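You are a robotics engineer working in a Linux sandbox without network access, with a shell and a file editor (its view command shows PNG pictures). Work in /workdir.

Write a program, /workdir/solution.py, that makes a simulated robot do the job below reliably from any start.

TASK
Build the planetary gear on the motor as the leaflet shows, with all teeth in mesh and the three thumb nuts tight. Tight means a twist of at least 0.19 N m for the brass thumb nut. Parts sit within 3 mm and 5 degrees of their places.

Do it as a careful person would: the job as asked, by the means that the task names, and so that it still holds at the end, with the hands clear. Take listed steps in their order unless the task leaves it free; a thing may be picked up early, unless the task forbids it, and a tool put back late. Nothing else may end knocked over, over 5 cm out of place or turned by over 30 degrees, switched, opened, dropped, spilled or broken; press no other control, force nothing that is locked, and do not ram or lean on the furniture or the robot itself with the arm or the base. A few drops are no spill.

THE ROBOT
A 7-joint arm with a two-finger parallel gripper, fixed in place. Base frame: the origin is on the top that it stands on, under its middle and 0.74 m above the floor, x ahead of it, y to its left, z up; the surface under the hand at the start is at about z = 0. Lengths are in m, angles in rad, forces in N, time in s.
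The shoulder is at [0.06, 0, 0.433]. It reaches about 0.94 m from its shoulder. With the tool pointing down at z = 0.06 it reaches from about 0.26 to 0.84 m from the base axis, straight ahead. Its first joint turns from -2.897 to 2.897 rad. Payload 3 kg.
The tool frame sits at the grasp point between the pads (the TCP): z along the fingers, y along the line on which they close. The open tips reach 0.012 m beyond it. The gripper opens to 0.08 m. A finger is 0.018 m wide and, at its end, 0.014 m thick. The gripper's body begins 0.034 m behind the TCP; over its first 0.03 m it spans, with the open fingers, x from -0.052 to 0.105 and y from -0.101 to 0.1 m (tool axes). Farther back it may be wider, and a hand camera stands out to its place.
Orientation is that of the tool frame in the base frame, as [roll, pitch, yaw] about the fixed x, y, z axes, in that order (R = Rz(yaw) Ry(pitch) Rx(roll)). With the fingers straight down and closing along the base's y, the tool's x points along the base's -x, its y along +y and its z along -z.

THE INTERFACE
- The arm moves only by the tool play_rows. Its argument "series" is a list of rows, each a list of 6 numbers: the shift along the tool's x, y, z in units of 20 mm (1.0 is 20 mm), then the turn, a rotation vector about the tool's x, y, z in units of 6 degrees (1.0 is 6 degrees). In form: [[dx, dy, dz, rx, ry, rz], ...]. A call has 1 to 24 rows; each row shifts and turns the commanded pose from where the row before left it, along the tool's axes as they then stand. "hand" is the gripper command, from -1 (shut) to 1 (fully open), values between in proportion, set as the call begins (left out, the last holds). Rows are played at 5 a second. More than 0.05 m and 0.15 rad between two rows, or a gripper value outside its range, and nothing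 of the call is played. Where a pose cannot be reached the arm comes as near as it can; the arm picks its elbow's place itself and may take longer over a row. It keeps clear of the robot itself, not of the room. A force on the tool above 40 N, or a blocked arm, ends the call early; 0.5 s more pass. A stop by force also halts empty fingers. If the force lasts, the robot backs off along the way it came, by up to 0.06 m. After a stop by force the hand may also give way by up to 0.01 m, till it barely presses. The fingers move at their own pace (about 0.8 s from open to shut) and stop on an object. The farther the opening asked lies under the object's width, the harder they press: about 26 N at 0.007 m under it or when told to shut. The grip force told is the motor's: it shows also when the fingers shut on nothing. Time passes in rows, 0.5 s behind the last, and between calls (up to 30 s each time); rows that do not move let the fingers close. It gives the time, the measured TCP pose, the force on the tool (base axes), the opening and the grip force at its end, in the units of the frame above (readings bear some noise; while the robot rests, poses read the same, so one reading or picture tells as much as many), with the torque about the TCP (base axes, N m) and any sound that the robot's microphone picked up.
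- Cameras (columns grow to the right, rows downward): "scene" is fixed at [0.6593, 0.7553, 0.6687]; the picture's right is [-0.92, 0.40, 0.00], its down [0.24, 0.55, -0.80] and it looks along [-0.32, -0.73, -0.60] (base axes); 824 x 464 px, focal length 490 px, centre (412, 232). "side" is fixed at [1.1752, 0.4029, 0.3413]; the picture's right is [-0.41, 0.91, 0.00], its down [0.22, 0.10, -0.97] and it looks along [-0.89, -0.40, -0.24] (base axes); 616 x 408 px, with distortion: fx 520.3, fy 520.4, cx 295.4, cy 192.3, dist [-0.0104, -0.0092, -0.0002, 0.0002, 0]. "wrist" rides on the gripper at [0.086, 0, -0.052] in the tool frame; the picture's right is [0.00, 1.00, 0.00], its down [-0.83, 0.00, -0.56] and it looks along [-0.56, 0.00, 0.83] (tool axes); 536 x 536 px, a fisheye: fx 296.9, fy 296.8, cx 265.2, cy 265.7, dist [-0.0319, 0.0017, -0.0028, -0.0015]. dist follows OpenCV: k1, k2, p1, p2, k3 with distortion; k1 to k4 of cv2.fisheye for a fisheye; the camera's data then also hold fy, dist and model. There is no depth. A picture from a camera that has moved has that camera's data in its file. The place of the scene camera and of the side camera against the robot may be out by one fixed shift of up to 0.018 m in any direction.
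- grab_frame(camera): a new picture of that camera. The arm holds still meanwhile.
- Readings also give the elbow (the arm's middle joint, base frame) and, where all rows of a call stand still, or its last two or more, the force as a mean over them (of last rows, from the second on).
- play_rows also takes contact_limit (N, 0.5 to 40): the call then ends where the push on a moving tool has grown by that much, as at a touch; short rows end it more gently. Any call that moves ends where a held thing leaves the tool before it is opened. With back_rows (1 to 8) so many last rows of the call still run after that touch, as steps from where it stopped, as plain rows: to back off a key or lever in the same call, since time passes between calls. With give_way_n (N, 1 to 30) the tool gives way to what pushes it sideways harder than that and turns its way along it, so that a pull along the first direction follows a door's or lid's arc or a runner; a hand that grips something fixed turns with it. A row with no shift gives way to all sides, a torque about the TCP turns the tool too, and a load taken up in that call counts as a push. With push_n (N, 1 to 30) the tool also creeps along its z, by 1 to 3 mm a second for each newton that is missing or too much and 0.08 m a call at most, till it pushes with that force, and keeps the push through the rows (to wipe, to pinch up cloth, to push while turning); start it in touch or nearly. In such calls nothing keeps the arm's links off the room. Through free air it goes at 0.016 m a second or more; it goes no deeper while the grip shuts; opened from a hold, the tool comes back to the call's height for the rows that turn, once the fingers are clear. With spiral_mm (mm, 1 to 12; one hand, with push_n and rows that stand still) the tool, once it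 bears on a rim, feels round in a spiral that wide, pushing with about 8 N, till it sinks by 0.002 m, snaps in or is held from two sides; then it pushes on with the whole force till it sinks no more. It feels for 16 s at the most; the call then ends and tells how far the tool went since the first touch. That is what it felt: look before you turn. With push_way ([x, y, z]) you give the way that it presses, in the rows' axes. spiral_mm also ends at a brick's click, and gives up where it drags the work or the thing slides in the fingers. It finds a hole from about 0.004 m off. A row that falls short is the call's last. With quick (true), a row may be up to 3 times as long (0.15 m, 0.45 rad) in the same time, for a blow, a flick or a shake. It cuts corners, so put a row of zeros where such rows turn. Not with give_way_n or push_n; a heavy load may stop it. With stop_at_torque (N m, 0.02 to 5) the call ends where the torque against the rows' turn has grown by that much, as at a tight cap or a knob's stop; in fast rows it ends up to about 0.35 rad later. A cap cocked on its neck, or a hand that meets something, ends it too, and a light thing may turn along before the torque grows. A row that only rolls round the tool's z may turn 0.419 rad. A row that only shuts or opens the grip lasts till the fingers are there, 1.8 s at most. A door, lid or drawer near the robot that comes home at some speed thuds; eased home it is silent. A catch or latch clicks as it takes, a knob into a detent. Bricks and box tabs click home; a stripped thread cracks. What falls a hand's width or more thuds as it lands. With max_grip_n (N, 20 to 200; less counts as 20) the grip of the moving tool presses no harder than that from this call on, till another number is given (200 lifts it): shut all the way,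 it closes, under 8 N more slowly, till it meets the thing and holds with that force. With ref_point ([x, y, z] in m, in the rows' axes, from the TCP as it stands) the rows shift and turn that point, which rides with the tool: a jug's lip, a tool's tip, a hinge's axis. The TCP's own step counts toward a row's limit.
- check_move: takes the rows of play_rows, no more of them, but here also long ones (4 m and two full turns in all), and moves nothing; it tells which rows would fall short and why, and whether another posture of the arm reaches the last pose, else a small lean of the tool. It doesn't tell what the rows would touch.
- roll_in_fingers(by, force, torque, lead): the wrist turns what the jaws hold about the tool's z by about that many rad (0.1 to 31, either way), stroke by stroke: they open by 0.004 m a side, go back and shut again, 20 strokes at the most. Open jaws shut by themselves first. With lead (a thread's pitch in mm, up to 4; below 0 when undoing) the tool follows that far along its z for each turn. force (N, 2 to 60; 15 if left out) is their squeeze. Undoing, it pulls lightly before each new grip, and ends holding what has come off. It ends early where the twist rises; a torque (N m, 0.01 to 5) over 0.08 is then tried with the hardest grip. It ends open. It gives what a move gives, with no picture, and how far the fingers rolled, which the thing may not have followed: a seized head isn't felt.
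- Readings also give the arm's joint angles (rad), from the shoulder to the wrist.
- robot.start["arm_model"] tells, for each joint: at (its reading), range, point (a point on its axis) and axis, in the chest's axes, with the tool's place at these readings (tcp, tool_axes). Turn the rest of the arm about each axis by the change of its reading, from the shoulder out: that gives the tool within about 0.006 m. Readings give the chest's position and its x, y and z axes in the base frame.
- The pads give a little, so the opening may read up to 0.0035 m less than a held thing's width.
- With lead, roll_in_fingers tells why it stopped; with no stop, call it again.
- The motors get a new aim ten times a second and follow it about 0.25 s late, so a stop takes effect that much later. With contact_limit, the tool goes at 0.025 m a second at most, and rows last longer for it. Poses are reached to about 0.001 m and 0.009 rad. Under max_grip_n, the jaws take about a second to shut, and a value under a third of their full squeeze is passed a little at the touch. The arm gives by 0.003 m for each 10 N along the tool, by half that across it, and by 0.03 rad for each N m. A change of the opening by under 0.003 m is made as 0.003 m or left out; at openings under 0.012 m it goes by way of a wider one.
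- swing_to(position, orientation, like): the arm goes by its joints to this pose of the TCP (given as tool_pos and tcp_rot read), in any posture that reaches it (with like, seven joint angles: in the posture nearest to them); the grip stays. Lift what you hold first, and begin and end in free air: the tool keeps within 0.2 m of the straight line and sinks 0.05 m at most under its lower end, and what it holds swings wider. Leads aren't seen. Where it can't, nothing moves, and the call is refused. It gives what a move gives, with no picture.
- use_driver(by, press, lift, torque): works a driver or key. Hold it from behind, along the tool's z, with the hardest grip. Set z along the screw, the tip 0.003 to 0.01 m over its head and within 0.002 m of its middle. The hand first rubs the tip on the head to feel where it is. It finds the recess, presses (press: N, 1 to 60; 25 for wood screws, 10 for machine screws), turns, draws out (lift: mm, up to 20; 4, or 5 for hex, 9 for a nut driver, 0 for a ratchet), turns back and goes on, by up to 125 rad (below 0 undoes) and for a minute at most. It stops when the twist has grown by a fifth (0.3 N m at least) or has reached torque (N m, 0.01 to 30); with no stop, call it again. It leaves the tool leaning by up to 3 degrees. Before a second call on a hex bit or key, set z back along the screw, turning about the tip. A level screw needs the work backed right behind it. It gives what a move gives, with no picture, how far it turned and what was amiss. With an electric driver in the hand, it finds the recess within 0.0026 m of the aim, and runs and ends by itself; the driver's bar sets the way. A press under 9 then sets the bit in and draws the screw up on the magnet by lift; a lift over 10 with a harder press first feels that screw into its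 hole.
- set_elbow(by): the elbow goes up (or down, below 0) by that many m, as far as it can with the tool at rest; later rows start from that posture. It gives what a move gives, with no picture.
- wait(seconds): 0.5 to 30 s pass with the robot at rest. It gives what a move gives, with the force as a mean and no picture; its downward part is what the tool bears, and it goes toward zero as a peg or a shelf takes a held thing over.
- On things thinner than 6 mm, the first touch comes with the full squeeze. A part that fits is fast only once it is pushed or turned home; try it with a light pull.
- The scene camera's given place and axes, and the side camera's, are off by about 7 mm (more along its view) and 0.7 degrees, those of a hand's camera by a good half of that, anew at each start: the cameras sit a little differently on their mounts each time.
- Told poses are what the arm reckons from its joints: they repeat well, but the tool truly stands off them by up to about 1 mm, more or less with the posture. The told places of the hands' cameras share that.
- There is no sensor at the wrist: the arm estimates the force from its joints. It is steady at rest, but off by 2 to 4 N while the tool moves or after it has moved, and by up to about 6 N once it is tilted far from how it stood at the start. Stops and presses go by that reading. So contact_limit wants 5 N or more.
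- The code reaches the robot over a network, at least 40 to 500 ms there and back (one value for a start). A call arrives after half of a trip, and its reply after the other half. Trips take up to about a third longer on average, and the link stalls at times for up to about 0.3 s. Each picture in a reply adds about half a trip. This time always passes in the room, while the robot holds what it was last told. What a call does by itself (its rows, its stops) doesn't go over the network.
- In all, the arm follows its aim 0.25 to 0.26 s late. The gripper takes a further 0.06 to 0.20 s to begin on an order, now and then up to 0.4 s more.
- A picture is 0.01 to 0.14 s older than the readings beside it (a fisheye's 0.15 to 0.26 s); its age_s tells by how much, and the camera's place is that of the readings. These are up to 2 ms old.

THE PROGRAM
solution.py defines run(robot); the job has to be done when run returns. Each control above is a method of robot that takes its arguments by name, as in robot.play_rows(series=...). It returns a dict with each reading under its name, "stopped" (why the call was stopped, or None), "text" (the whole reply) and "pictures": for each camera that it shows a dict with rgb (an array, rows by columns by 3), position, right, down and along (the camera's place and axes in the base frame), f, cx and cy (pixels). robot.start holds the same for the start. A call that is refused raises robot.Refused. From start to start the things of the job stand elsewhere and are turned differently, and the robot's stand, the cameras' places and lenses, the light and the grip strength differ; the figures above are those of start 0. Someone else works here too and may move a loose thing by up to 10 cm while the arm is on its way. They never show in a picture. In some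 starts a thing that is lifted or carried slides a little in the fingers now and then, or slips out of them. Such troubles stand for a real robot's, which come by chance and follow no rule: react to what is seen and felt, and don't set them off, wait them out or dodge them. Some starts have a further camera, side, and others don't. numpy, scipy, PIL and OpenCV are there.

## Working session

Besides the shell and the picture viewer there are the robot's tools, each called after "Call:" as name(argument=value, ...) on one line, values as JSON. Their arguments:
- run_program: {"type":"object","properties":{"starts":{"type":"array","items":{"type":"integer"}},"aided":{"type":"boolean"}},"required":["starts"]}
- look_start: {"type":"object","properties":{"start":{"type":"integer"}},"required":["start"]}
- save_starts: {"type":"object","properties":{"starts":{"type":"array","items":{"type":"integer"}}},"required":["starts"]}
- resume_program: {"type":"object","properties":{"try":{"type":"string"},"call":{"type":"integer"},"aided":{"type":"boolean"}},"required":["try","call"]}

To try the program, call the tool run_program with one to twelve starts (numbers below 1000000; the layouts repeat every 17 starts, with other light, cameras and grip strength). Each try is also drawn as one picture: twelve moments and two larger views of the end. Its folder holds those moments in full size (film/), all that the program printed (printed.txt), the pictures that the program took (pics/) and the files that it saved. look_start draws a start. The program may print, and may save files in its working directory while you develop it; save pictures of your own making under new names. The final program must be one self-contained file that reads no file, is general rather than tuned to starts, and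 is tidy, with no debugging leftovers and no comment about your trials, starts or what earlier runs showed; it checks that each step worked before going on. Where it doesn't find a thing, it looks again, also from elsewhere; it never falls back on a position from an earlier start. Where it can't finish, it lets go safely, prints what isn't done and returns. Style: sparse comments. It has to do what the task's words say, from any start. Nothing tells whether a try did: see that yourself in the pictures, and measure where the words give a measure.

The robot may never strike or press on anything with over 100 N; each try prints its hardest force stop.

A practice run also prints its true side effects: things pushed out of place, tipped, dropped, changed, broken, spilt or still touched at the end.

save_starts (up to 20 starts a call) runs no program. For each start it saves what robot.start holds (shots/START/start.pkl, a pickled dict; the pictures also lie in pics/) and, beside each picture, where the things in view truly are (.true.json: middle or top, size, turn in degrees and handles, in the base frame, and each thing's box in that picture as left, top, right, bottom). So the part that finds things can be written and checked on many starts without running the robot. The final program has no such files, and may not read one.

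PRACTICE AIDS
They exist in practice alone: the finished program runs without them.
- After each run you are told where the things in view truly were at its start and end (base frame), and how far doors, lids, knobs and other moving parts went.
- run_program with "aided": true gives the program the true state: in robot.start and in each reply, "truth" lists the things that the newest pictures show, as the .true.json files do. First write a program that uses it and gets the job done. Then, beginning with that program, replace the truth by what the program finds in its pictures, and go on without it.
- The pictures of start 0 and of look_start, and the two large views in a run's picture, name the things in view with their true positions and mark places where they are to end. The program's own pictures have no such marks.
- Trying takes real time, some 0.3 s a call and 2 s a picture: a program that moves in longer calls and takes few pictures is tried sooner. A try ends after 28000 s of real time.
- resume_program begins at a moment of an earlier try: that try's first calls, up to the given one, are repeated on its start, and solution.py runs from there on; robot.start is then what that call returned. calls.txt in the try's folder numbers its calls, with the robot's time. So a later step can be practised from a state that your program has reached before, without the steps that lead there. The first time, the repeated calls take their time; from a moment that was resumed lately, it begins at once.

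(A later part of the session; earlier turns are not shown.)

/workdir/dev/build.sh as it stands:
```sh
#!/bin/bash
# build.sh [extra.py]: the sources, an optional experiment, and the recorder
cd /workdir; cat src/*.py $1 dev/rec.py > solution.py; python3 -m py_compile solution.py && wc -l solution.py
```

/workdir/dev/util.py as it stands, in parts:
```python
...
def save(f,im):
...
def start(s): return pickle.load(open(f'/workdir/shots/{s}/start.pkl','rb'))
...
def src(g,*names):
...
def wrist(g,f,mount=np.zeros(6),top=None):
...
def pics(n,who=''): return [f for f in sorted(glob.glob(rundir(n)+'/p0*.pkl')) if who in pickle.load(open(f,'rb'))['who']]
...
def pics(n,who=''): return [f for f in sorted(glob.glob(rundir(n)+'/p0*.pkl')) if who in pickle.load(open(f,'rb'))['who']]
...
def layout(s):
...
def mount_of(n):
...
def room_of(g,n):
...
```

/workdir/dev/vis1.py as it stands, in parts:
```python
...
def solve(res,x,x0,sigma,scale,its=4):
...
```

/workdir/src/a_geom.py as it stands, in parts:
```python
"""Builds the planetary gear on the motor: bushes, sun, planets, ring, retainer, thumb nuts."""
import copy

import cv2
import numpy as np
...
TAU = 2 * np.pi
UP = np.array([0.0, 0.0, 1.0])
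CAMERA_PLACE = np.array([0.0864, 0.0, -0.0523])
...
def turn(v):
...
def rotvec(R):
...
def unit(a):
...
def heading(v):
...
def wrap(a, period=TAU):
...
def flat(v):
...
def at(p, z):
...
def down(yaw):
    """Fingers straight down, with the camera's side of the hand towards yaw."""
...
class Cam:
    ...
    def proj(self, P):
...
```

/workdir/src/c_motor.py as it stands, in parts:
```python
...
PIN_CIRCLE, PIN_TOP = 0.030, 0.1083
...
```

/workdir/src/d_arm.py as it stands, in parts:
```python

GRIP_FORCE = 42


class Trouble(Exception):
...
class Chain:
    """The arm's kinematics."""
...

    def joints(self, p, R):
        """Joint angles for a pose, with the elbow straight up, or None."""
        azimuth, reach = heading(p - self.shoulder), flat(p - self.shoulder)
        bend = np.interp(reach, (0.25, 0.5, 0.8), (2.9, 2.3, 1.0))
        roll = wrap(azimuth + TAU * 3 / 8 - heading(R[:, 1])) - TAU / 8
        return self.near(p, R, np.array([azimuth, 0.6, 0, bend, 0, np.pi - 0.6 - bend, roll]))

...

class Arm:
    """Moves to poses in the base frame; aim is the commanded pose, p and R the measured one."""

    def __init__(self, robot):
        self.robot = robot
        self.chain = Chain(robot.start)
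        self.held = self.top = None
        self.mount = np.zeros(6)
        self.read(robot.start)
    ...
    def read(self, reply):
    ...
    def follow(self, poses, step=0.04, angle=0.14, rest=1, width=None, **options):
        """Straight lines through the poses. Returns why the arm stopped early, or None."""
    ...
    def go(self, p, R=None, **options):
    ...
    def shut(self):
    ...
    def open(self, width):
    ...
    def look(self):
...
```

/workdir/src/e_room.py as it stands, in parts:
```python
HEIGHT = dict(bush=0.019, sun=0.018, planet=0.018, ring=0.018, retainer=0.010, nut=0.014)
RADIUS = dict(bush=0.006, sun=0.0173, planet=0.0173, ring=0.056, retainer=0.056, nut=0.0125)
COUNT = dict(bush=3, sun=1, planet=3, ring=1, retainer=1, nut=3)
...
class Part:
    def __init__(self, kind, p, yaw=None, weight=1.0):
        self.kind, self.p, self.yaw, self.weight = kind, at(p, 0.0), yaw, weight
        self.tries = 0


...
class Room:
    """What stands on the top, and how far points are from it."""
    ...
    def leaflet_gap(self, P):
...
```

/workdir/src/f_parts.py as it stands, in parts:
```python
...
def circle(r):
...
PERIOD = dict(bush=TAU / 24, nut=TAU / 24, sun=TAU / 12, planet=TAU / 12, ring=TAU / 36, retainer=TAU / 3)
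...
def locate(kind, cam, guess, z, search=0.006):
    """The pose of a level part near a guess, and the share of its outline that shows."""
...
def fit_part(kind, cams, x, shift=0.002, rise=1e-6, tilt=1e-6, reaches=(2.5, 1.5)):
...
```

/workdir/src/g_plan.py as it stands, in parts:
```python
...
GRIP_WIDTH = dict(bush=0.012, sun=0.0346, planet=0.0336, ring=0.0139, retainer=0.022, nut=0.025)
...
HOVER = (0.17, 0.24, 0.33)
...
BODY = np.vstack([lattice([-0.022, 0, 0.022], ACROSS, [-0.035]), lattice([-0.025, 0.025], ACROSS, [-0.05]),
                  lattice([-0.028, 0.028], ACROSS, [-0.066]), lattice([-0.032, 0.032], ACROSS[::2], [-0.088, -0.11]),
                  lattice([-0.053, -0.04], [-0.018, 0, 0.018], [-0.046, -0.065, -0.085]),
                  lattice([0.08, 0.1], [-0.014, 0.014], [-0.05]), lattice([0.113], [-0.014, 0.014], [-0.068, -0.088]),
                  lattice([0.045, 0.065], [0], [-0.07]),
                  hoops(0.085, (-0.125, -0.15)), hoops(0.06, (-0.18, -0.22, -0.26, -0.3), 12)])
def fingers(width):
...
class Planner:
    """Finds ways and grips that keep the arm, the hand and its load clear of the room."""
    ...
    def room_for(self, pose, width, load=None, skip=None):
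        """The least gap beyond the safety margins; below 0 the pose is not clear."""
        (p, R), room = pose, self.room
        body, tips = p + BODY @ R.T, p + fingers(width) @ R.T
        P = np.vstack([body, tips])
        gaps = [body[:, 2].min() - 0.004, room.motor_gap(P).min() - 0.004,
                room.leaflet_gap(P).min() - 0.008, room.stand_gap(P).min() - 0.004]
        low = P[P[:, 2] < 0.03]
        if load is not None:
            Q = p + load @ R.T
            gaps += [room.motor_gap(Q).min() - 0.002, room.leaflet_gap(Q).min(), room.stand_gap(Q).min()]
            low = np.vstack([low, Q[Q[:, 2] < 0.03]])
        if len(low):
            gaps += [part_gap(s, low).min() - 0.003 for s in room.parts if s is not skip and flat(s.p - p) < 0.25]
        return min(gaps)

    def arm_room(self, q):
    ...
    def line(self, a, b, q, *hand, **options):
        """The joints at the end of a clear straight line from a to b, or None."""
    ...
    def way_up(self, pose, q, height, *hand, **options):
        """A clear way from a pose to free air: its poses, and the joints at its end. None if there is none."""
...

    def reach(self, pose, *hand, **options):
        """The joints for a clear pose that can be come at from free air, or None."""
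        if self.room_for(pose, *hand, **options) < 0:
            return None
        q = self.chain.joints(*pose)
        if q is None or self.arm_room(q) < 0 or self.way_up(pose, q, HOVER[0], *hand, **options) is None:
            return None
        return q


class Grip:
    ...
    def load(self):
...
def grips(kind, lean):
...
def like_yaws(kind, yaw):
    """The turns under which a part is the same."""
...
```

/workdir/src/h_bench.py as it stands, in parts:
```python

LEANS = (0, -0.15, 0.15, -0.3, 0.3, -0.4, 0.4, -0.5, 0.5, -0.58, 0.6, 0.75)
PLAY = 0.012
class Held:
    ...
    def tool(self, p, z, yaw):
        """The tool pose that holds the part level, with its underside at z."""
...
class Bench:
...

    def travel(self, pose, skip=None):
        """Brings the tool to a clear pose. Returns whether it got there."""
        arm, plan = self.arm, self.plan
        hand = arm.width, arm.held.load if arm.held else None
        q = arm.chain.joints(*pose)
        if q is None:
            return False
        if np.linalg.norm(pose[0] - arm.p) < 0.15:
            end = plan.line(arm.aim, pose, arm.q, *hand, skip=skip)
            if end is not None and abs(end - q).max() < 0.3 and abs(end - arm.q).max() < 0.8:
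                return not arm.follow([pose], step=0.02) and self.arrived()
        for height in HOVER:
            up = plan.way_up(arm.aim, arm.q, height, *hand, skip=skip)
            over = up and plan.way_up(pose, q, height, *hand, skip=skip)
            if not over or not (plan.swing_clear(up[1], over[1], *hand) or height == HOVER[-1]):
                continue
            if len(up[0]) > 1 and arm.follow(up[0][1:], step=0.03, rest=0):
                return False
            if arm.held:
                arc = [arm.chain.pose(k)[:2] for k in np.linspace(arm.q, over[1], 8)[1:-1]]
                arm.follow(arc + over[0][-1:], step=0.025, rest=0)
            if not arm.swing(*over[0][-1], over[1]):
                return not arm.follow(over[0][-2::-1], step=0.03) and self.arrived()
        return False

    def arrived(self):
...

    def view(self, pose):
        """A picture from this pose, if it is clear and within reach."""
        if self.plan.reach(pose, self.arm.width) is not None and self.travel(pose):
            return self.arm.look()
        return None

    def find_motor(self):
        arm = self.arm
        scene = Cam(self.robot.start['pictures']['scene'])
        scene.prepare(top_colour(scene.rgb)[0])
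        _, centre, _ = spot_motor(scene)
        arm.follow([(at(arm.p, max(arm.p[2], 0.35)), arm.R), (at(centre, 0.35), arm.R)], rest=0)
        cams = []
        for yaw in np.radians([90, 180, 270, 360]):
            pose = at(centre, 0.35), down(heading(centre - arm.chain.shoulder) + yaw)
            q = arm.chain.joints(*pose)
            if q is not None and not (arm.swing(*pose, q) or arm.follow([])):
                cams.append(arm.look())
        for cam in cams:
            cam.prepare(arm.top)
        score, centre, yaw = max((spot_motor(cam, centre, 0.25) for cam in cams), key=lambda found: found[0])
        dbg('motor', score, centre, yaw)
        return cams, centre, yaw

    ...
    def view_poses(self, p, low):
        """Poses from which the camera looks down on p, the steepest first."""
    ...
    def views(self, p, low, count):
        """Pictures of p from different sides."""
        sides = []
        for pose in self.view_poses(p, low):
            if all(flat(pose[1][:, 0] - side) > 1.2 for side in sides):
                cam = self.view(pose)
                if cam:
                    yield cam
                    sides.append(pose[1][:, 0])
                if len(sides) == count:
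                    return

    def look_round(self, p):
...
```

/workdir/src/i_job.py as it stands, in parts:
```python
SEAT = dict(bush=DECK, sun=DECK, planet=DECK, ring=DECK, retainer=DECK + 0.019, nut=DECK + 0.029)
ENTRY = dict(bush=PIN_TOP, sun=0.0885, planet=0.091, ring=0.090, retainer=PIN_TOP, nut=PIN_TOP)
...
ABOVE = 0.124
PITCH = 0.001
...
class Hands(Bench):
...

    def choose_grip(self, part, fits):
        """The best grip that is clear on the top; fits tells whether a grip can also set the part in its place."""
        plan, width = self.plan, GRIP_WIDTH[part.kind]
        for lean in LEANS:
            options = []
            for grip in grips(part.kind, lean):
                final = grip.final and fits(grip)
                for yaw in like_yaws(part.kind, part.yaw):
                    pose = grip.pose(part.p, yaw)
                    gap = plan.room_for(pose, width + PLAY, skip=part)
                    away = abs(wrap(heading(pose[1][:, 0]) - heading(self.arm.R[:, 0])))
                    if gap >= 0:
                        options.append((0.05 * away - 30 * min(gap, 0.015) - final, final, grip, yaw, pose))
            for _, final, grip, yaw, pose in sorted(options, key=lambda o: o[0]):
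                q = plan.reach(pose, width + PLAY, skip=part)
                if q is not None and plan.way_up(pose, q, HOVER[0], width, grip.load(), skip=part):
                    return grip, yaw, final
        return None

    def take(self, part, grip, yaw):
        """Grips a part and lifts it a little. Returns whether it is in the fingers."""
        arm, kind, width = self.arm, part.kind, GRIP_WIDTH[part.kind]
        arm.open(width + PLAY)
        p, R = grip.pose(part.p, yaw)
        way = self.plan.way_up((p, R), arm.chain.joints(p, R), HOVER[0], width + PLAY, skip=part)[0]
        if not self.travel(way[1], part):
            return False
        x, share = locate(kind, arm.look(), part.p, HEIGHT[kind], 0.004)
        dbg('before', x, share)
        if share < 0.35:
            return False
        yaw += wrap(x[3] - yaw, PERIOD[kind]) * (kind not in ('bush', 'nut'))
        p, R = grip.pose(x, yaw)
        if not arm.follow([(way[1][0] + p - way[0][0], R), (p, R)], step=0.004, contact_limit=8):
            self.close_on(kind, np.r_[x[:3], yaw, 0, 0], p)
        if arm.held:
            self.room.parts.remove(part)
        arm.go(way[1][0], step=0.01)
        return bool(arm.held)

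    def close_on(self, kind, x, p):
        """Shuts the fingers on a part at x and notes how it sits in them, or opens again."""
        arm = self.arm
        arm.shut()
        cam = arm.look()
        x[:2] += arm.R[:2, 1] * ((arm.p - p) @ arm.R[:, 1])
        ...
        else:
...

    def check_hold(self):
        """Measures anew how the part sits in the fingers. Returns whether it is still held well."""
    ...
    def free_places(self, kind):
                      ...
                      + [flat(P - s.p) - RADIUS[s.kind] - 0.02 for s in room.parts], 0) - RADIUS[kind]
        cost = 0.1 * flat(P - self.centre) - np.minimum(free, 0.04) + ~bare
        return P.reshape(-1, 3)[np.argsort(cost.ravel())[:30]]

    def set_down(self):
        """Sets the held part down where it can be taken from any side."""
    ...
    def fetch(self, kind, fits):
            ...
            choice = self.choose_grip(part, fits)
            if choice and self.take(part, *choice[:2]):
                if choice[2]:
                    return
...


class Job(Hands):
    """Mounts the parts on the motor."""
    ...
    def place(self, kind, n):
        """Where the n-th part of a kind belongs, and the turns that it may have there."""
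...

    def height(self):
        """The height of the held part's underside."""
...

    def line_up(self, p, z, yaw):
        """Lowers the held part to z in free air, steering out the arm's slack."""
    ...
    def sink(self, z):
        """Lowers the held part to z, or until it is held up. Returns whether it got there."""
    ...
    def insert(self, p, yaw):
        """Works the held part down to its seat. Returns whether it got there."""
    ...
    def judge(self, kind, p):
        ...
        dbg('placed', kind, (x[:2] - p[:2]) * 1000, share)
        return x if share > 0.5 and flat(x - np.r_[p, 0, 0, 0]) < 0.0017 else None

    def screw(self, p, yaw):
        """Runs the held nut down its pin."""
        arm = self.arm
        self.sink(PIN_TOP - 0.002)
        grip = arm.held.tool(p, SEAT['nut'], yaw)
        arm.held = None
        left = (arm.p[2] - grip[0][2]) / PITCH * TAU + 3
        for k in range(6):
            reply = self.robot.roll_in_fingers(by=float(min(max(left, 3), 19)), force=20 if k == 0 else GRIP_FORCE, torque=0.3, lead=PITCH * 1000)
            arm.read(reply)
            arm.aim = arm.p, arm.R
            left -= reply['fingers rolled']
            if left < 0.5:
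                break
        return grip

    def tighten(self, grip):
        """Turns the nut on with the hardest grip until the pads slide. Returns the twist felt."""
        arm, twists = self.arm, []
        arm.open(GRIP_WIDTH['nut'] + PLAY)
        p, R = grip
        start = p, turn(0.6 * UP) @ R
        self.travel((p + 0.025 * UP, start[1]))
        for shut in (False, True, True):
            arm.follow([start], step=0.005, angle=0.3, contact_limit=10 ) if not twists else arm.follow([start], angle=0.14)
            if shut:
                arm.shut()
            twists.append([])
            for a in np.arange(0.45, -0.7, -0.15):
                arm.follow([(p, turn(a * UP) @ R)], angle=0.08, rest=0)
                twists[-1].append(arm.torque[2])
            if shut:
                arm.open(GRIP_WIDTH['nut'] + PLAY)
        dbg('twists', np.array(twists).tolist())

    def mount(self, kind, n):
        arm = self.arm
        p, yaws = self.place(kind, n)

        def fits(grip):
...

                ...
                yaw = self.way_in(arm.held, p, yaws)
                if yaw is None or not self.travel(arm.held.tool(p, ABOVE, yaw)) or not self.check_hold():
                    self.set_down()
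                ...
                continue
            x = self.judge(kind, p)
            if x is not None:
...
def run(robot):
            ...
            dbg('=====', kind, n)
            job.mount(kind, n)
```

```bash
cd /workdir/dev && cat > t4.py <<'E'
from util import *
src(globals(),'a','b_c','b_e','c','d','e','f','g')
M={0:(.406,.016),3:(.23,.407),6:(.37,.264)}
ch=Chain(start(0)); lo,hi=ch.low.copy(),ch.high.copy(); print(lo,hi)
for s,pp in ((0,(.17,.067)),(3,(.217,.097)),(6,(.177,.213))):
    T=layout(s); L=[t for t in T if t[0]=='leaflet']
    back=L[0][2]+TAU/4; room=Room(at(M[s],0),np.round(back/(TAU/8))*TAU/8,at(L[0][1],0)-0.0965*unit(back),back)
    room.parts=[Part(k,p,y+(k=='sun')*TAU/4) for k,p,y in T if k!='leaflet']
    pl=Planner(ch,room); part=min(room.parts,key=lambda s:flat(s.p[:2]-pp)); print(s,part.kind,part.p)
    for lean in (0,-.15,.15,-.3,.3,-.5,.5,.75):
        out=[]
        for g in grips(part.kind,lean):
            for y in like_yaws(part.kind,part.yaw):
                pose=g.pose(part.p,y); gap=pl.room_for(pose,GRIP_WIDTH[part.kind]+.012,skip=part)
                if gap<0: continue
                ch.low,ch.high=lo-9,hi+9; q=ch.joints(*pose); ch.low,ch.high=lo,hi
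                out.append(f'{np.degrees(heading(pose[1][:,0])):.0f}:'+('-' if q is None else str(q[[1,3,4,5]].round(2))+('W' if pl.way_up(pose,q,.17,GRIP_WIDTH[part.kind],g.load(),skip=part) else '')))
        print(' ',lean,*out[:5])
E
python3 t4.py
```

```text
[-2.8123 -1.6779 -2.8123  0.1547 -2.8123 -0.526  -3.3977] [2.8123 1.6779 2.8123 2.9869 2.8123 3.0741 1.8269]
0 planet [0.17  0.067 0.   ]
  0
  -0.15
  0.15
  -0.3
  0.3
  -0.5
  0.5
  0.75 164:- -166:-
3 retainer [0.217 0.097 0.   ]
  0 132:[ 0.9   2.96  0.   -0.71] -48:[ 0.9   2.96  0.   -0.71]
  -0.15 12:[ 0.85  2.99 -0.08 -0.56] -48:[ 0.84  2.95 -0.23 -0.57]
  0.15 132:[ 0.84  2.95 -0.23 -0.57]
  -0.3 12:[ 0.76  2.95 -0.22 -0.28] -48:[ 0.85  2.92 -0.5  -0.47] -48:[ 0.81  2.9  -0.54 -0.39]
  0.3 132:[ 0.85  2.92 -0.5  -0.47] 132:[ 0.81  2.9  -0.54 -0.39]
  -0.5 12:- -48:- 12:- -48:-
  0.5 132:- -168:- 132:-
  0.75 132:- -168:- 132:- -168:-
6 nut [0.177 0.213 0.   ]
  0
  -0.15
  0.15
  -0.3
  0.3
  -0.5
  0.5
  0.75
```

```bash
cd /workdir/dev && python3 - <<'E'
from util import *
src(globals(),'a','b_c','b_e','c','d','e','f','g')
print([(k,p[:2]) for k,p,_ in layout(6) if flat(p[:2]-[.177,.213])<.15])
ims=[]
for r in ('18_0','18_6'):
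    best=None
    for f in pics(r)[:8]:
        cam=wrist(globals(),f,mount_of(r)); P=np.array([[.14,.05,.05]]); uv=cam.proj(P)[0]
        sc=-np.linalg.norm(uv-[268,230])
        if best is None or sc>best[0]: best=(sc,cam)
    cam=best[1]; im=cv2.resize(np.clip(cam.rgb*1.6,0,255).astype(np.uint8),None,fx=1.3,fy=1.3)
    for z,c in ((.06,(255,0,0)),(.1,(0,255,0)),(0,(255,255,0))):
        L=np.vstack([np.linspace([.14,-.135,z],[.14,.21,z],40),np.linspace([.14,.21,z],[-.2,.21,z],40),np.linspace([.14,-.135,z],[-.2,-.135,z],40)])
        for u,v in cam.proj(L)*1.3: cv2.circle(im,(int(u),int(v)),1,c,-1)
    ims.append(im)
save('a.png',np.hstack(ims))
E
```

```text
[('ring', array([0.243, 0.139])), ('nut', array([0.177, 0.213]))]
```

View /workdir/dev/a.png

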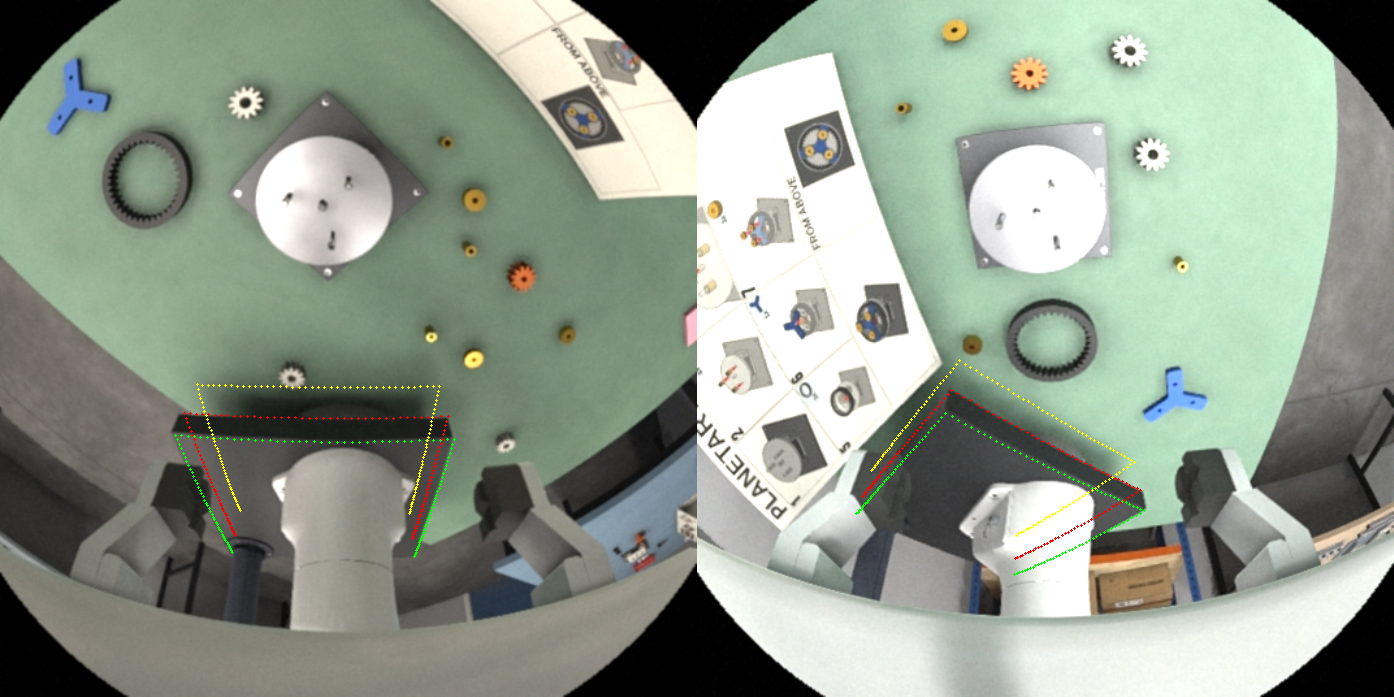

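```bash
cd /workdir && python3 - <<'E'
s=open('src/d_arm.py').read()
a=s.index('    def joints(self, p, R):'); b=s.index('class Arm:')
s=s[:a]+'''    def joints(self, p, R, twist=0.0):
        """Joint angles for a pose, elbow up, or None. With a twist the wrist is turned over, to reach near the base."""
        azimuth, reach = heading(p - self.shoulder), flat(p - self.shoulder)
        bend = np.interp(reach, (0.25, 0.5, 0.8), (2.9, 2.3, 1.0))
        roll = wrap(azimuth + TAU * 3 / 8 - heading(R[:, 1]) - twist) - TAU / 8
        return self.near(p, R, np.array([azimuth + 0.15 * twist, 0.6, 0, bend, twist, np.pi - 0.6 - bend, roll]))

    def near(self, p, R, q):
        """Joint angles for a pose in the posture of q, or None."""
        twisted = abs(q[4]) > TWIST
        q = np.clip(q, self.low, self.high)
        for _ in range(30):
            now, B, points, axes = self.pose(q)
            error = np.r_[p - now, 0.3 * rotvec(R @ B.T)]
            if np.linalg.norm(error) < 2e-4:
                return q if twisted == (abs(q[4]) > TWIST) and abs(q[2]) < 1 else None
            ease = np.array([1, 1, 0.3 * twisted, 1, 1, 1, 1])
            for _ in range(2):
                J = np.r_[np.cross(axes, now - points).T, 0.3 * axes.T] * ease
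                step = ease * (J.T @ np.linalg.solve(J @ J.T + 1e-5 * np.eye(6), error))
                stuck = (q <= self.low) & (step < 0) | (q >= self.high) & (step > 0)
                if not (twisted and stuck.any()):
                    break
                ease = ease * ~stuck
            q = np.clip(q + step * min(1, 0.4 / (abs(step).max() + 1e-9)), self.low, self.high)
        return None


'''+s[b:]
s=s.replace("GRIP_FORCE = 42\n","GRIP_FORCE = 42\nTWIST = 1.2\n")
open('src/d_arm.py','w').write(s)
E
cd dev; cat > t4.py <<'E'
from util import *
src(globals(),'a','b_c','b_e','c','d','e','f','g')
M={0:(.406,.016),3:(.23,.407),6:(.37,.264),1:0,8:0}
ch=Chain(start(0))
for s,pp in ((0,(.17,.067)),(3,(.217,.097)),(6,(.177,.213))):
    T=layout(s); room,_,_=room_of(globals(),f'18_{s}')
    room.parts=[Part(k,p,y+(k=='sun')*TAU/4) for k,p,y in T if k!='leaflet']
    part=min(room.parts,key=lambda s:flat(s.p[:2]-pp)); room.parts=[s for s in room.parts if list(COUNT).index(s.kind)>=list(COUNT).index(part.kind)]
    pl=Planner(ch,room); print(s,part.kind,part.p)
    for lean in (0,-.15,.15,-.3,.3,-.4,.4,-.5,.5,-.58,.6,.68,.75,.85):
        out=[];best=-9
        for g in grips(part.kind,lean):
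            for y in like_yaws(part.kind,part.yaw):
                pose=g.pose(part.p,y); gap=pl.room_for(pose,GRIP_WIDTH[part.kind]+.012,skip=part); best=max(best,gap)
                if gap<0: continue
                for tw in (0,2.2,-2.2):
                    q=ch.joints(*pose,tw)
                    if q is not None: out.append(f'{np.degrees(heading(pose[1][:,0])):.0f}:'+str(q[1:6].round(1)).replace('  ',' ')+('W' if pl.way_up(pose,q,.17,GRIP_WIDTH[part.kind],g.load(),skip=part) else ''))
        print(' ',lean,round(best*1000,1),*out[:4])
E
python3 t4.py
```

```text
0 planet [0.17  0.067 0.   ]
  0 -19.0
  -0.15 -16.4
  0.15 -23.6
  -0.3 -13.1
  0.3 -13.6
  -0.4 -6.8
  0.4 -7.8
  -0.5 -0.2
  0.5 -2.8
  -0.58 2.0 -16:[ 1.  0.3 2.4 2.8 -0.3] -16:[ 1. -0.1 2.4 -2.5 -0.3] 14:[ 1.  0.2 2.4 2.8 -0.4] 14:[ 1. -0.1 2.4 -2.7 -0.4]
  0.6 1.4 164:[ 1.  0.3 2.4 2.8 -0.3]W 164:[ 1. -0.  2.4 -2.6 -0.3]W -166:[ 1.  0.2 2.3 2.8 -0.4] -166:[ 1. -0.1 2.3 -2.8 -0.4]
  0.68 4.2 164:[ 1.1 0.4 2.3 2.7 -0.4] 164:[ 1.1 -0.  2.4 -2.6 -0.4] -166:[ 1.1 0.3 2.3 2.8 -0.5] -166:[ 1.1 -0.1 2.3 -2.8 -0.5]
  0.75 7.5 164:[ 1.2 0.4 2.3 2.7 -0.5] 164:[ 1.1 -0.  2.3 -2.7 -0.5]
  0.85 5.5 -166:[0.7 0. 2.7 0.3 0.5]W
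3 retainer [0.217 0.097 0.   ]
  0 5.4 132:[ 0.7 -0.2 2.6 2.7 0.2]W 132:[ 0.7 0.2 2.6 -2.7 0.2]W -48:[ 0.7 -0.1 2.6 2.7 0.2]W -48:[ 0.7 0.2 2.6 -2.7 0.2]W
  -0.15 15.0 12:[ 0.8 -0.  2.6 2.5 0.2]W 12:[ 0.8 0.1 2.6 -2.6 0.1]W -48:[0.7 0.1 2.6 2.6 0.1]W -48:[ 0.8 0.2 2.6 -2.7 0.1]W
  0.15 15.0 132:[0.7 0. 2.6 2.5 0.2] 132:[ 0.8 0.2 2.6 -2.7 0.1]W
  -0.3 20.5 12:[ 0.8 0.  2.9 -0.2 -0.3] 12:[ 0.8 0.2 2.5 2.7 -0.1]W 12:[ 0.8 -0.  2.5 -2.6 -0.1]W -48:[ 0.8 0.  2.9 -0.5 -0.5]
  0.3 20.5 132:[ 0.8 0.  2.9 -0.5 -0.5] 132:[0.8 0.3 2.6 2.4 0.1] 132:[ 0.9 0.3 2.6 -2.4 0.1]W 132:[ 0.8 0.  2.9 -0.5 -0.4]
  -0.4 19.7 12:[ 0.7 0.  2.9 -0.5 -0.1] 12:[ 0.9 0.2 2.4 2.8 -0.2]W 12:[ 0.9 -0.1 2.4 -2.6 -0.3]W -48:[ 0.8 0.  2.9 -0.8 -0.3]
  0.4 23.3 132:[ 0.8 0.  2.9 -0.8 -0.3] 132:[ 0.9 0.4 2.5 2.7 -0.1]W 132:[ 0.9 0.2 2.5 -2.4 -0.1]W 132:[ 0.8 0.  2.8 -1. -0.3]
  -0.5 8.8 12:[ 1.  0.3 2.3 2.8 -0.4] 12:[ 1. -0.1 2.3 -2.7 -0.4] -48:[ 1.  0.5 2.4 2.8 -0.2]W -48:[ 0.9 0.1 2.5 -2.2 -0.2]W
  0.5 26.2 132:[ 1.  0.5 2.4 2.7 -0.2]W 132:[ 1.  0.1 2.5 -2.4 -0.2]W -168:[ 1.  0.3 2.3 2.8 -0.4] -168:[ 1. -0.1 2.3 -2.8 -0.4]
  -0.58 0.0 12:[ 1.  0.3 2.3 2.8 -0.5] 12:[ 1. -0.1 2.3 -2.7 -0.5] -48:[ 1.1 0.5 2.4 2.7 -0.3]W -48:[ 1.  0.  2.4 -2.3 -0.3]W
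  0.6 21.1 132:[ 1.1 0.5 2.3 2.8 -0.3]W 132:[ 1.  0.1 2.4 -2.4 -0.4]W -168:[ 1.  0.3 2.2 2.8 -0.5] -168:[ 1. -0.1 2.2 -2.8 -0.5]
  0.68 15.5 132:[ 1.2 0.5 2.3 2.8 -0.4] 132:[ 1.1 0.  2.3 -2.4 -0.5] 132:[ 1.2 0.5 2.2 2.8 -0.5] 132:[ 1.1 -0.  2.3 -2.4 -0.5]
  0.75 10.5 132:[ 1.2 0.5 2.2 2.8 -0.5] 132:[ 1.1 0.1 2.3 -2.5 -0.5]
  0.85 3.2 -168:[0.7 0. 2.6 0.4 0.6]W
6 nut [0.177 0.213 0.   ]
  0 -14.1
  -0.15 -10.6
  0.15 -7.7
  -0.3 -5.6
  0.3 -3.2
  -0.4 0.8 -11:[ 0.9 0.5 2.3 2.8 -0.2]W -11:[ 0.9 0.1 2.4 -2.2 -0.2]W
  0.4 -4.7
  -0.5 6.0 -11:[ 1.  0.5 2.3 2.8 -0.3]W -11:[ 1.  0.  2.3 -2.3 -0.4]W
  0.5 -4.9
  -0.58 -0.2
  0.6 -3.0
  0.68 -2.1
  0.75 -5.7
  0.85 -10.5
```

```bash
cd /workdir && grep -h " roll_ " runs/01[4-7]*/log.txt | sed -E 's/ r\[[^]]*\]//; s/ [a-z_>]+ n0//' | cut -c1-420 | head -8; ls runs/014*/ | grep -v "^p0" | head; grep -h -i -m3 "roll" runs/014*/calls.txt | cut -c1-600
```

```text
304 t626.8 roll_ {'by': 30, 'force': 15, 'torque': 0.3, 'lead': 1.0} p[400.6, 5.8, 119.2] F[-0.98, 2.18, -2.28] T[-0.1, 0.16, -0.07] w0.0378 g0.1  {'stops so far': '2, the hardest at 40 N', 'fingers rolled': 19.897, 'strokes': 7}
305 t689.5 roll_ {'by': 30, 'force': 15, 'torque': 0.3, 'lead': 1.0} p[400.2, 5.5, 116.1] F[-1.58, 0.79, -0.94] T[0.1, 0.09, -0.08] w0.0378 g0.0  {'stops so far': '2, the hardest at 40 N', 'fingers rolled': 15.708, 'strokes': 6}
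306 t775.0 roll_ {'by': 30, 'force': 15, 'torque': 0.3, 'lead': 1.0} p[400.5, 5.4, 115.7] F[-3.78, 1.73, -0.37] T[-0.06, -0.18, 0.0] w0.0376 g0.1  {'stops so far': '2, the hardest at 40 N', 'fingers rolled': 11.345, 'strokes': 9}
329 t874.5 roll_ {'by': 30, 'force': 15, 'torque': 0.3, 'lead': 1.0} p[374.8, -39.7, 118.7] F[-0.88, 0.89, -2.79] T[0.05, -0.07, -0.04] w0.0384 g0.1  {'stops so far': '2, the hardest at 40 N', 'fingers rolled': 19.024, 'strokes': 7}
330 t937.6 roll_ {'by': 30, 'force': 15, 'torque': 0.3, 'lead': 1.0} p[374.3, -39.7, 116.0] F[-2.7, 0.48, -1.39] T[0.06, -0.03, -0.15] w0.0384 g0.0  {'stops so far': '2, the hardest at 40 N', 'fingers rolled': 15.708, 'strokes': 6}
331 t998.1 roll_ {'by': 30, 'force': 15, 'torque': 0.3, 'lead': 1.0} p[374.3, -39.5, 115.5] F[-1.6, 2.41, -1.18] T[-0.12, 0.0, 0.15] w0.0388 g0.1 the twist at the wrist rose to the torque asked for {'stops so far': '2, the hardest at 40 N', 'fingers rolled': 7.679, 'strokes': 7}
352 t1095.7 roll_ {'by': 30, 'force': 15, 'torque': 0.3, 'lead': 1.0} p[426.6, -39.4, 118.6] F[-0.69, 0.43, -3.06] T[0.1, 0.06, 0.09] w0.038 g0.0  {'stops so far': '2, the hardest at 40 N', 'fingers rolled': 17.802, 'strokes': 7}
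353 t1158.3 roll_ {'by': 30, 'force': 15, 'torque': 0.3, 'lead': 1.0} p[426.1, -39.6, 115.7] F[-2.65, 0.82, -1.38] T[0.13, -0.06, 0.01] w0.0378 g0.0  {'stops so far': '2, the hardest at 40 N', 'fingers rolled': 15.708, 'strokes': 6}
calls.txt
film
film.png
log.txt
pics
printed.txt
solution.py
start.pkl
304 626.8 s roll_in_fingers
305 689.5 s roll_in_fingers
306 775.0 s roll_in_fingers
```

```bash
cd /workdir/dev; cat > t5.py <<'E'
from util import *
src(globals(),'a','b_c','b_e','c','d','e','f','g')
M={0:(.406,.016),1:(.371,.266),2:(.37,.334),3:(.23,.407),4:(.438,.192),5:(.23,.408),6:(.37,.264),7:(.407,.3),8:(.406,.442),9:(.401,-.025),10:(.402,.274),11:(.434,.192),12:(.175,.451),13:(.088,.478),14:(.45,-.175),15:(.408,.232),16:(.398,.27)}
ch=Chain(start(0))
def room_at(s):
    T=layout(s); L=[t for t in T if t[0]=='leaflet']
    if not L: L=[('leaflet',np.array({14:(.472,.151,0),2:(.109,.553,0)}[s]),np.radians({14:-2,2:48}[s]))]
    back=L[0][2]+TAU/4; room=Room(at(M[s],0),np.round(back/(TAU/8))*TAU/8,at(L[0][1],0)-0.0965*unit(back),back)
    room.parts=[Part(k,p,y+(k=='sun')*TAU/4) for k,p,y in T if k!='leaflet']
    return room
if __name__=='__main__':
  for s in range(17):
    room=room_at(s); g=9; r=9
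    for a in np.arange(12)*TAU/12:
        p=room.motor+.03*unit(a)+.1165*UP
        for y in np.arange(24)*TAU/24:
            g=min(g,room.leaflet_gap(p+BODY@down(y).T).min())
        r=min(r,flat(p-ch.shoulder))
    print(s,round(g*1000),round(r,3),end=' | ')
E
python3 t5.py
```

```text
0 152 0.316 | 1 155 0.38 | 2 166 0.427 | 3 163 0.411 | 4 145 0.394 | 5 147 0.412 | 6 101 0.378 | 7 97 0.429 | 8 124 0.532 | 9 161 0.312 | 10 150 0.409 | 11 167 0.39 | 12 142 0.437 | 13 124 0.449 | 14 153 0.398 | 15 155 0.388 | 16 151 0.403 | 
```

```bash
cd /workdir && python3 - <<'E'
def sub(f,a,b):
    s=open(f).read(); assert s.count(a)==1,(f,a,s.count(a)); open(f,'w').write(s.replace(a,b))
def between(f,a,b,new):
    s=open(f).read(); i=s.index(a); j=s.index(b,i) if b else len(s); open(f,'w').write(s[:i]+new+s[j:])
sub('src/e_room.py',"        self.tries = 0\n","        self.tries, self.slack, self.failed = 0, 0.0, set()\n")
sub('src/g_plan.py',"        return min(gaps)\n","        return min(gaps) + (skip.slack if skip else 0.0)\n")
sub('src/g_plan.py',"def reach(self, pose, *hand, **options):","def reach(self, pose, *hand, twist=0.0, **options):")
sub('src/g_plan.py',"q = self.chain.joints(*pose)\n","q = self.chain.joints(*pose, twist)\n")
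sub('src/h_bench.py',"-0.58, 0.6, 0.75)","-0.58, 0.6, 0.75, 0.85)")
sub('src/h_bench.py',"def travel(self, pose, skip=None):","def travel(self, pose, q=None, skip=None):")
sub('src/h_bench.py',"""        q = arm.chain.joints(*pose)
        if q is None:
            return False
""","""        q = arm.chain.joints(*pose) if q is None else arm.chain.near(*pose, q)
        if q is None:
            return False
""")
sub('src/h_bench.py',"            if arm.held:\n","            if arm.held and max(abs(arm.q[4]), abs(q[4])) < TWIST:\n")
f='src/i_job.py'
between(f,"    def choose_grip(","    def close_on(",'''    def choose_grip(self, part, fits):
        """The best grip that is clear on the top; fits tells whether a grip can also set the part in its place."""
        plan, width = self.plan, GRIP_WIDTH[part.kind]
        twists = (0, 2.2, -2.2) if flat(part.p - plan.chain.shoulder) < 0.38 else (0,)
        ways = sorted(itertools.product(LEANS, twists), key=lambda way: abs(way[0]) + 0.16 * abs(way[1]))
        for part.slack, (lean, twist) in itertools.product((0.0, 0.003), ways):
            options = []
            for grip in grips(part.kind, lean):
                final = grip.final and fits(grip)
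                for yaw in like_yaws(part.kind, part.yaw):
                    pose = grip.pose(part.p, yaw)
                    gap, side = plan.room_for(pose, width + PLAY, skip=part), heading(pose[1][:, 0])
                    key = lean, twist, round(side / 0.6)
                    if gap >= 0 and key not in part.failed:
                        cost = 0.05 * abs(wrap(side - heading(self.arm.R[:, 0]))) - 30 * min(gap, 0.015) - final
                        options.append((cost, key, final, grip, yaw, pose))
            for _, key, final, grip, yaw, pose in sorted(options, key=lambda option: option[0]):
                q = plan.reach(pose, width + PLAY, twist=twist, skip=part)
                if q is not None and plan.way_up(pose, q, HOVER[0], width, grip.load(), skip=part):
                    part.failed.add(key)
                    dbg('grip', key, final, part.slack, q)
                    return grip, yaw, q, final
        part.failed.clear()
        return None

    def take(self, part, grip, yaw, q):
        """Grips a part and lifts it a little. Returns whether it is in the fingers."""
        arm, kind, width = self.arm, part.kind, GRIP_WIDTH[part.kind]
        arm.open(width + PLAY)
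        way = self.plan.way_up(grip.pose(part.p, yaw), q, HOVER[0], width + PLAY, skip=part)[0]
        if not self.travel(way[1], q, part):
            return False
        x, share = locate(kind, arm.look(), part.p, HEIGHT[kind], 0.004)
        dbg('before', x, share)
        if share < 0.35:
            return False
        yaw += wrap(x[3] - yaw, PERIOD[kind]) * (kind not in ('bush', 'nut'))
        p, R = grip.pose(x, yaw)
        if not arm.follow([(way[1][0] + p - way[0][0], R), (p, R)], step=0.004, contact_limit=8):
            self.close_on(kind, np.r_[x[:3], yaw, 0, 0], p)
        if arm.held:
            self.room.parts.remove(part)
        arm.go(way[1][0], step=0.01)
        return bool(arm.held)

''')
sub(f,"cost = 0.1 * flat(P - self.centre) -","cost = 0.04 * flat(P - self.centre) + 0.08 * flat(P - self.arm.p) -")
sub(f,"self.take(part, *choice[:2]):\n                if choice[2]:","self.take(part, *choice[:3]):\n                if choice[3]:")
sub('src/a_geom.py',"import copy\n","import copy\nimport itertools\n")
sub(f,"    def height(self):",'''    def bring(self, p, yaw):
        """Carries the held part over its place; it is turned and checked beside the motor. Returns whether it is there."""
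        arm, plan = self.arm, self.plan
        hand, over = (arm.width, arm.held.load), arm.held.tool(p, ABOVE, yaw)
        for side in heading(arm.p - self.centre) + np.radians([0, 30, -30, 60, -60, 90, -90, 135, -135, 180]):
            beside = arm.held.tool(self.centre + (0.1 + RADIUS[arm.held.kind]) * unit(side), ABOVE, yaw)
            q = plan.reach(beside, *hand)
            if q is not None and plan.line(beside, over, q, *hand) is not None:
                break
        else:
            beside = over
        if not (self.travel(beside) and self.check_hold()):
            return False
        return not arm.follow([arm.held.tool(p, ABOVE, yaw)], step=0.02) and self.arrived()

    def height(self):''')
sub(f,"flat(x - np.r_[p, 0, 0, 0]) < 0.0017","flat(x[:3] - p) < 0.0025")
between(f,"    def screw(","    def mount(",'''    def screw(self, p, yaw):
        """Runs the held nut down its pin and tightens it. Returns whether it is tight."""
        arm = self.arm
        self.sink(PIN_TOP - 0.002)
        seat, R = arm.held.tool(p, SEAT['nut'], yaw)
        arm.held = None
        for k in range(8):
            left = (arm.p[2] - seat[2]) / PITCH * TAU
            if left > 1 or k > 3:
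                reply = self.robot.roll_in_fingers(by=float(np.clip(left + 2, 3, 17)), force=20 if k == 0 else GRIP_FORCE,
                                                   torque=0.3, lead=PITCH * 1000)
                dbg(reply['text'][-300:].replace('\\n', ' '))
                arm.read(reply)
                arm.aim = arm.p, arm.R
                level = max(arm.p[2], seat[2])
                self.travel((at(seat, level + 0.02), R))
                dbg('nut', fit_part('nut', [arm.look()], np.r_[at(p, level - seat[2] + 0.115), 0, 0, 0], 0.0003, 0.003))
                arm.go(at(seat, level), step=0.005, contact_limit=8)
            if arm.p[2] < seat[2] + 0.0005 and self.tighten(seat, R):
                return True
        return False

    def tighten(self, p, R):
        """Turns the nut on with the hardest grip until the pads slide. Returns whether they then hold enough twist."""
        arm, twists = self.arm, []
        for _ in range(4):
            arm.follow([(p, turn(0.5 * UP) @ R)], angle=0.14)
            arm.shut()
            arm.follow([(p, turn(-0.5 * UP) @ R)], angle=0.08, rest=0)
            loaded = arm.torque[2]
            arm.follow([], rest=3)
            later = arm.torque[2]
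            arm.open(GRIP_WIDTH['nut'] + PLAY)
            twists.append(loaded - arm.torque[2])
            dbg('twist', loaded, later, arm.torque[2])
        return True

''')
between(f,"                if yaw is None or not self.travel(arm","            x = self.judge",'''                if yaw is None or not self.bring(p, yaw):
                    self.set_down()
                    continue
                self.line_up(p, ENTRY[kind] + 0.002, yaw)
                if kind == 'nut':
                    self.screw(p, yaw)
                elif not self.insert(p, yaw):
                    arm.go(arm.held.tool(p, ABOVE, yaw)[0], step=0.005)
                    self.set_down()
                    continue
                else:
                    arm.open(arm.width + 0.008)
            except Slipped as slip:
                dbg('slipped', slip.args[0])
                arm.go(arm.p + 0.03 * UP, step=0.01)
                self.look_round(at(slip.args[0], 0.0))
                continue
''')
sub(f,"            job.mount(kind, n)\n","            job.mount(kind, n)\n    job.arm.go(at(job.arm.p, 0.25))\n")
E
dev/build.sh && python3 dev/names.py; cd dev; cat > t6.py <<'E'
from t5 import *
import time
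src(globals(),'h','i')
def dbg(*a): pass
for s in range(17):
    room=room_at(s); J=Job.__new__(Job); J.room=room; J.plan=Planner(ch,room); J.centre=room.motor
    class A: pass
    J.arm=A(); J.arm.R=down(0); J.arm.chain=ch; out=[]; t=time.time()
    for part in sorted(room.parts,key=lambda s:list(COUNT).index(s.kind)):
        c=J.choose_grip(part,lambda g:True)
        v=next((pose for pose in J.view_poses(part.p,.17 if RADIUS[part.kind]>.03 else .115) if J.plan.reach(pose,.05) is not None),None)
        d=None if v is None else round(float(np.linalg.norm(v[0]+v[1]@CAMERA_PLACE-part.p)),2)
        if c is None or abs(c[2][4])>TWIST or part.slack or d is None or d>.22: out.append(f'{part.kind}{part.p[:2]}:{c and list(part.failed)[0][:2]} s{part.slack} view{d}')
        room.parts.remove(part)
    print(s,*out,round(time.time()-t))
E
python3 t6.py
```

```text
1404 solution.py
undefined set()
unused {'hit', 'TIGHT'}
0 planet[0.17  0.067]:(0.85, 0) s0.0 viewNone 6
1 retainer[ 0.249 -0.084]:(0, 2.2) s0.0 view0.3 9
2 retainer[0.264 0.008]:(0.15, 0) s0.0 view0.44 11
3 bush[0.318 0.365]:(-0.4, 0) s0.003 view0.12 retainer[0.217 0.097]:(0, 2.2) s0.0 view0.44 13
4 retainer[ 0.228 -0.044]:(0.15, 0) s0.0 view0.44 8
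5 3
6 ring[0.243 0.139]:(0, 0) s0.0 view0.3 retainer[ 0.286 -0.057]:(0, 0) s0.0 view0.3 nut[0.177 0.213]:(-0.4, 2.2) s0.0 view0.12 7
7 retainer[0.278 0.019]:(0, 0) s0.0 view0.3 10
8 planet[0.189 0.132]:(0.6, 0) s0.0 view0.37 5
9 3
10 ring[0.238 0.159]:(0, 0) s0.0 view0.3 4
11 3
12 3
13 3
14 7
15 retainer[0.268 0.005]:(0, 0) s0.0 view0.3 7
16 7
```

```bash
cd /workdir && cat > dev/ed.py <<'E'
def sub(f,a,b):
    f='/workdir/src/'+[x for x in __import__('os').listdir('/workdir/src') if x.startswith(f)][0]
    s=open(f).read(); assert s.count(a)==1,(f,a,s.count(a)); open(f,'w').write(s.replace(a,b))
def cut(f,a,b,new):
    f='/workdir/src/'+[x for x in __import__('os').listdir('/workdir/src') if x.startswith(f)][0]
    s=open(f).read(); assert s.count(a)==1,(f,a,s.count(a)); i=s.index(a); j=s.index(b,i) if b else len(s); open(f,'w').write(s[:i]+new+s[j:])
E
cd dev && python3 - <<'E'
from ed import *
sub('i',"twists = (0, 2.2, -2.2) if flat(part.p - plan.chain.shoulder) < 0.38 else (0,)","twists = TWISTED if flat(part.p - plan.chain.shoulder) < 0.55 else (0,)")
sub('d',"TWIST = 1.2\n","TWIST, TWISTED = 1.2, (0, 2.2, -2.2)\n")
cut('h',"    def view(self, pose):","    def find_motor",'''    def view(self, pose, twists=(0,)):
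        """A picture from this pose, if it is clear and within reach."""
        for twist in twists:
            q = self.plan.reach(pose, self.arm.width, twist=twist)
            if q is not None and self.travel(pose, q):
                return self.arm.look()
        return None

''')
sub('h',"cam = self.view(pose)\n","cam = self.view(pose, TWISTED if low < 0.2 and flat(p - self.arm.chain.shoulder) < 0.22 else (0,))\n")
E
sed -i 's/if J.plan.reach(pose,.05) is not None/if any(J.plan.reach(pose,.05,twist=tw) is not None for tw in (TWISTED if flat(part.p-ch.shoulder)<.22 else (0,)))/; s/for s in range(17)/for s in (0,1,2,3,4,5,6,8,12)/' t6.py; python3 t6.py
```

```text
0 5
1 retainer[ 0.249 -0.084]:(0, 2.2) s0.0 view0.18 8
2 7
3 bush[0.318 0.365]:(-0.58, 2.2) s0.0 view0.12 retainer[0.217 0.097]:(0, 2.2) s0.0 view0.18 11
4 4
5 3
6 ring[0.243 0.139]:(0, 0) s0.0 view0.3 retainer[ 0.286 -0.057]:(0, 0) s0.0 view0.3 nut[0.177 0.213]:(-0.4, 2.2) s0.0 view0.12 6
8 3
12 3
```

```bash
cd /workdir && dev/build.sh
```

```text
1406 solution.py
```

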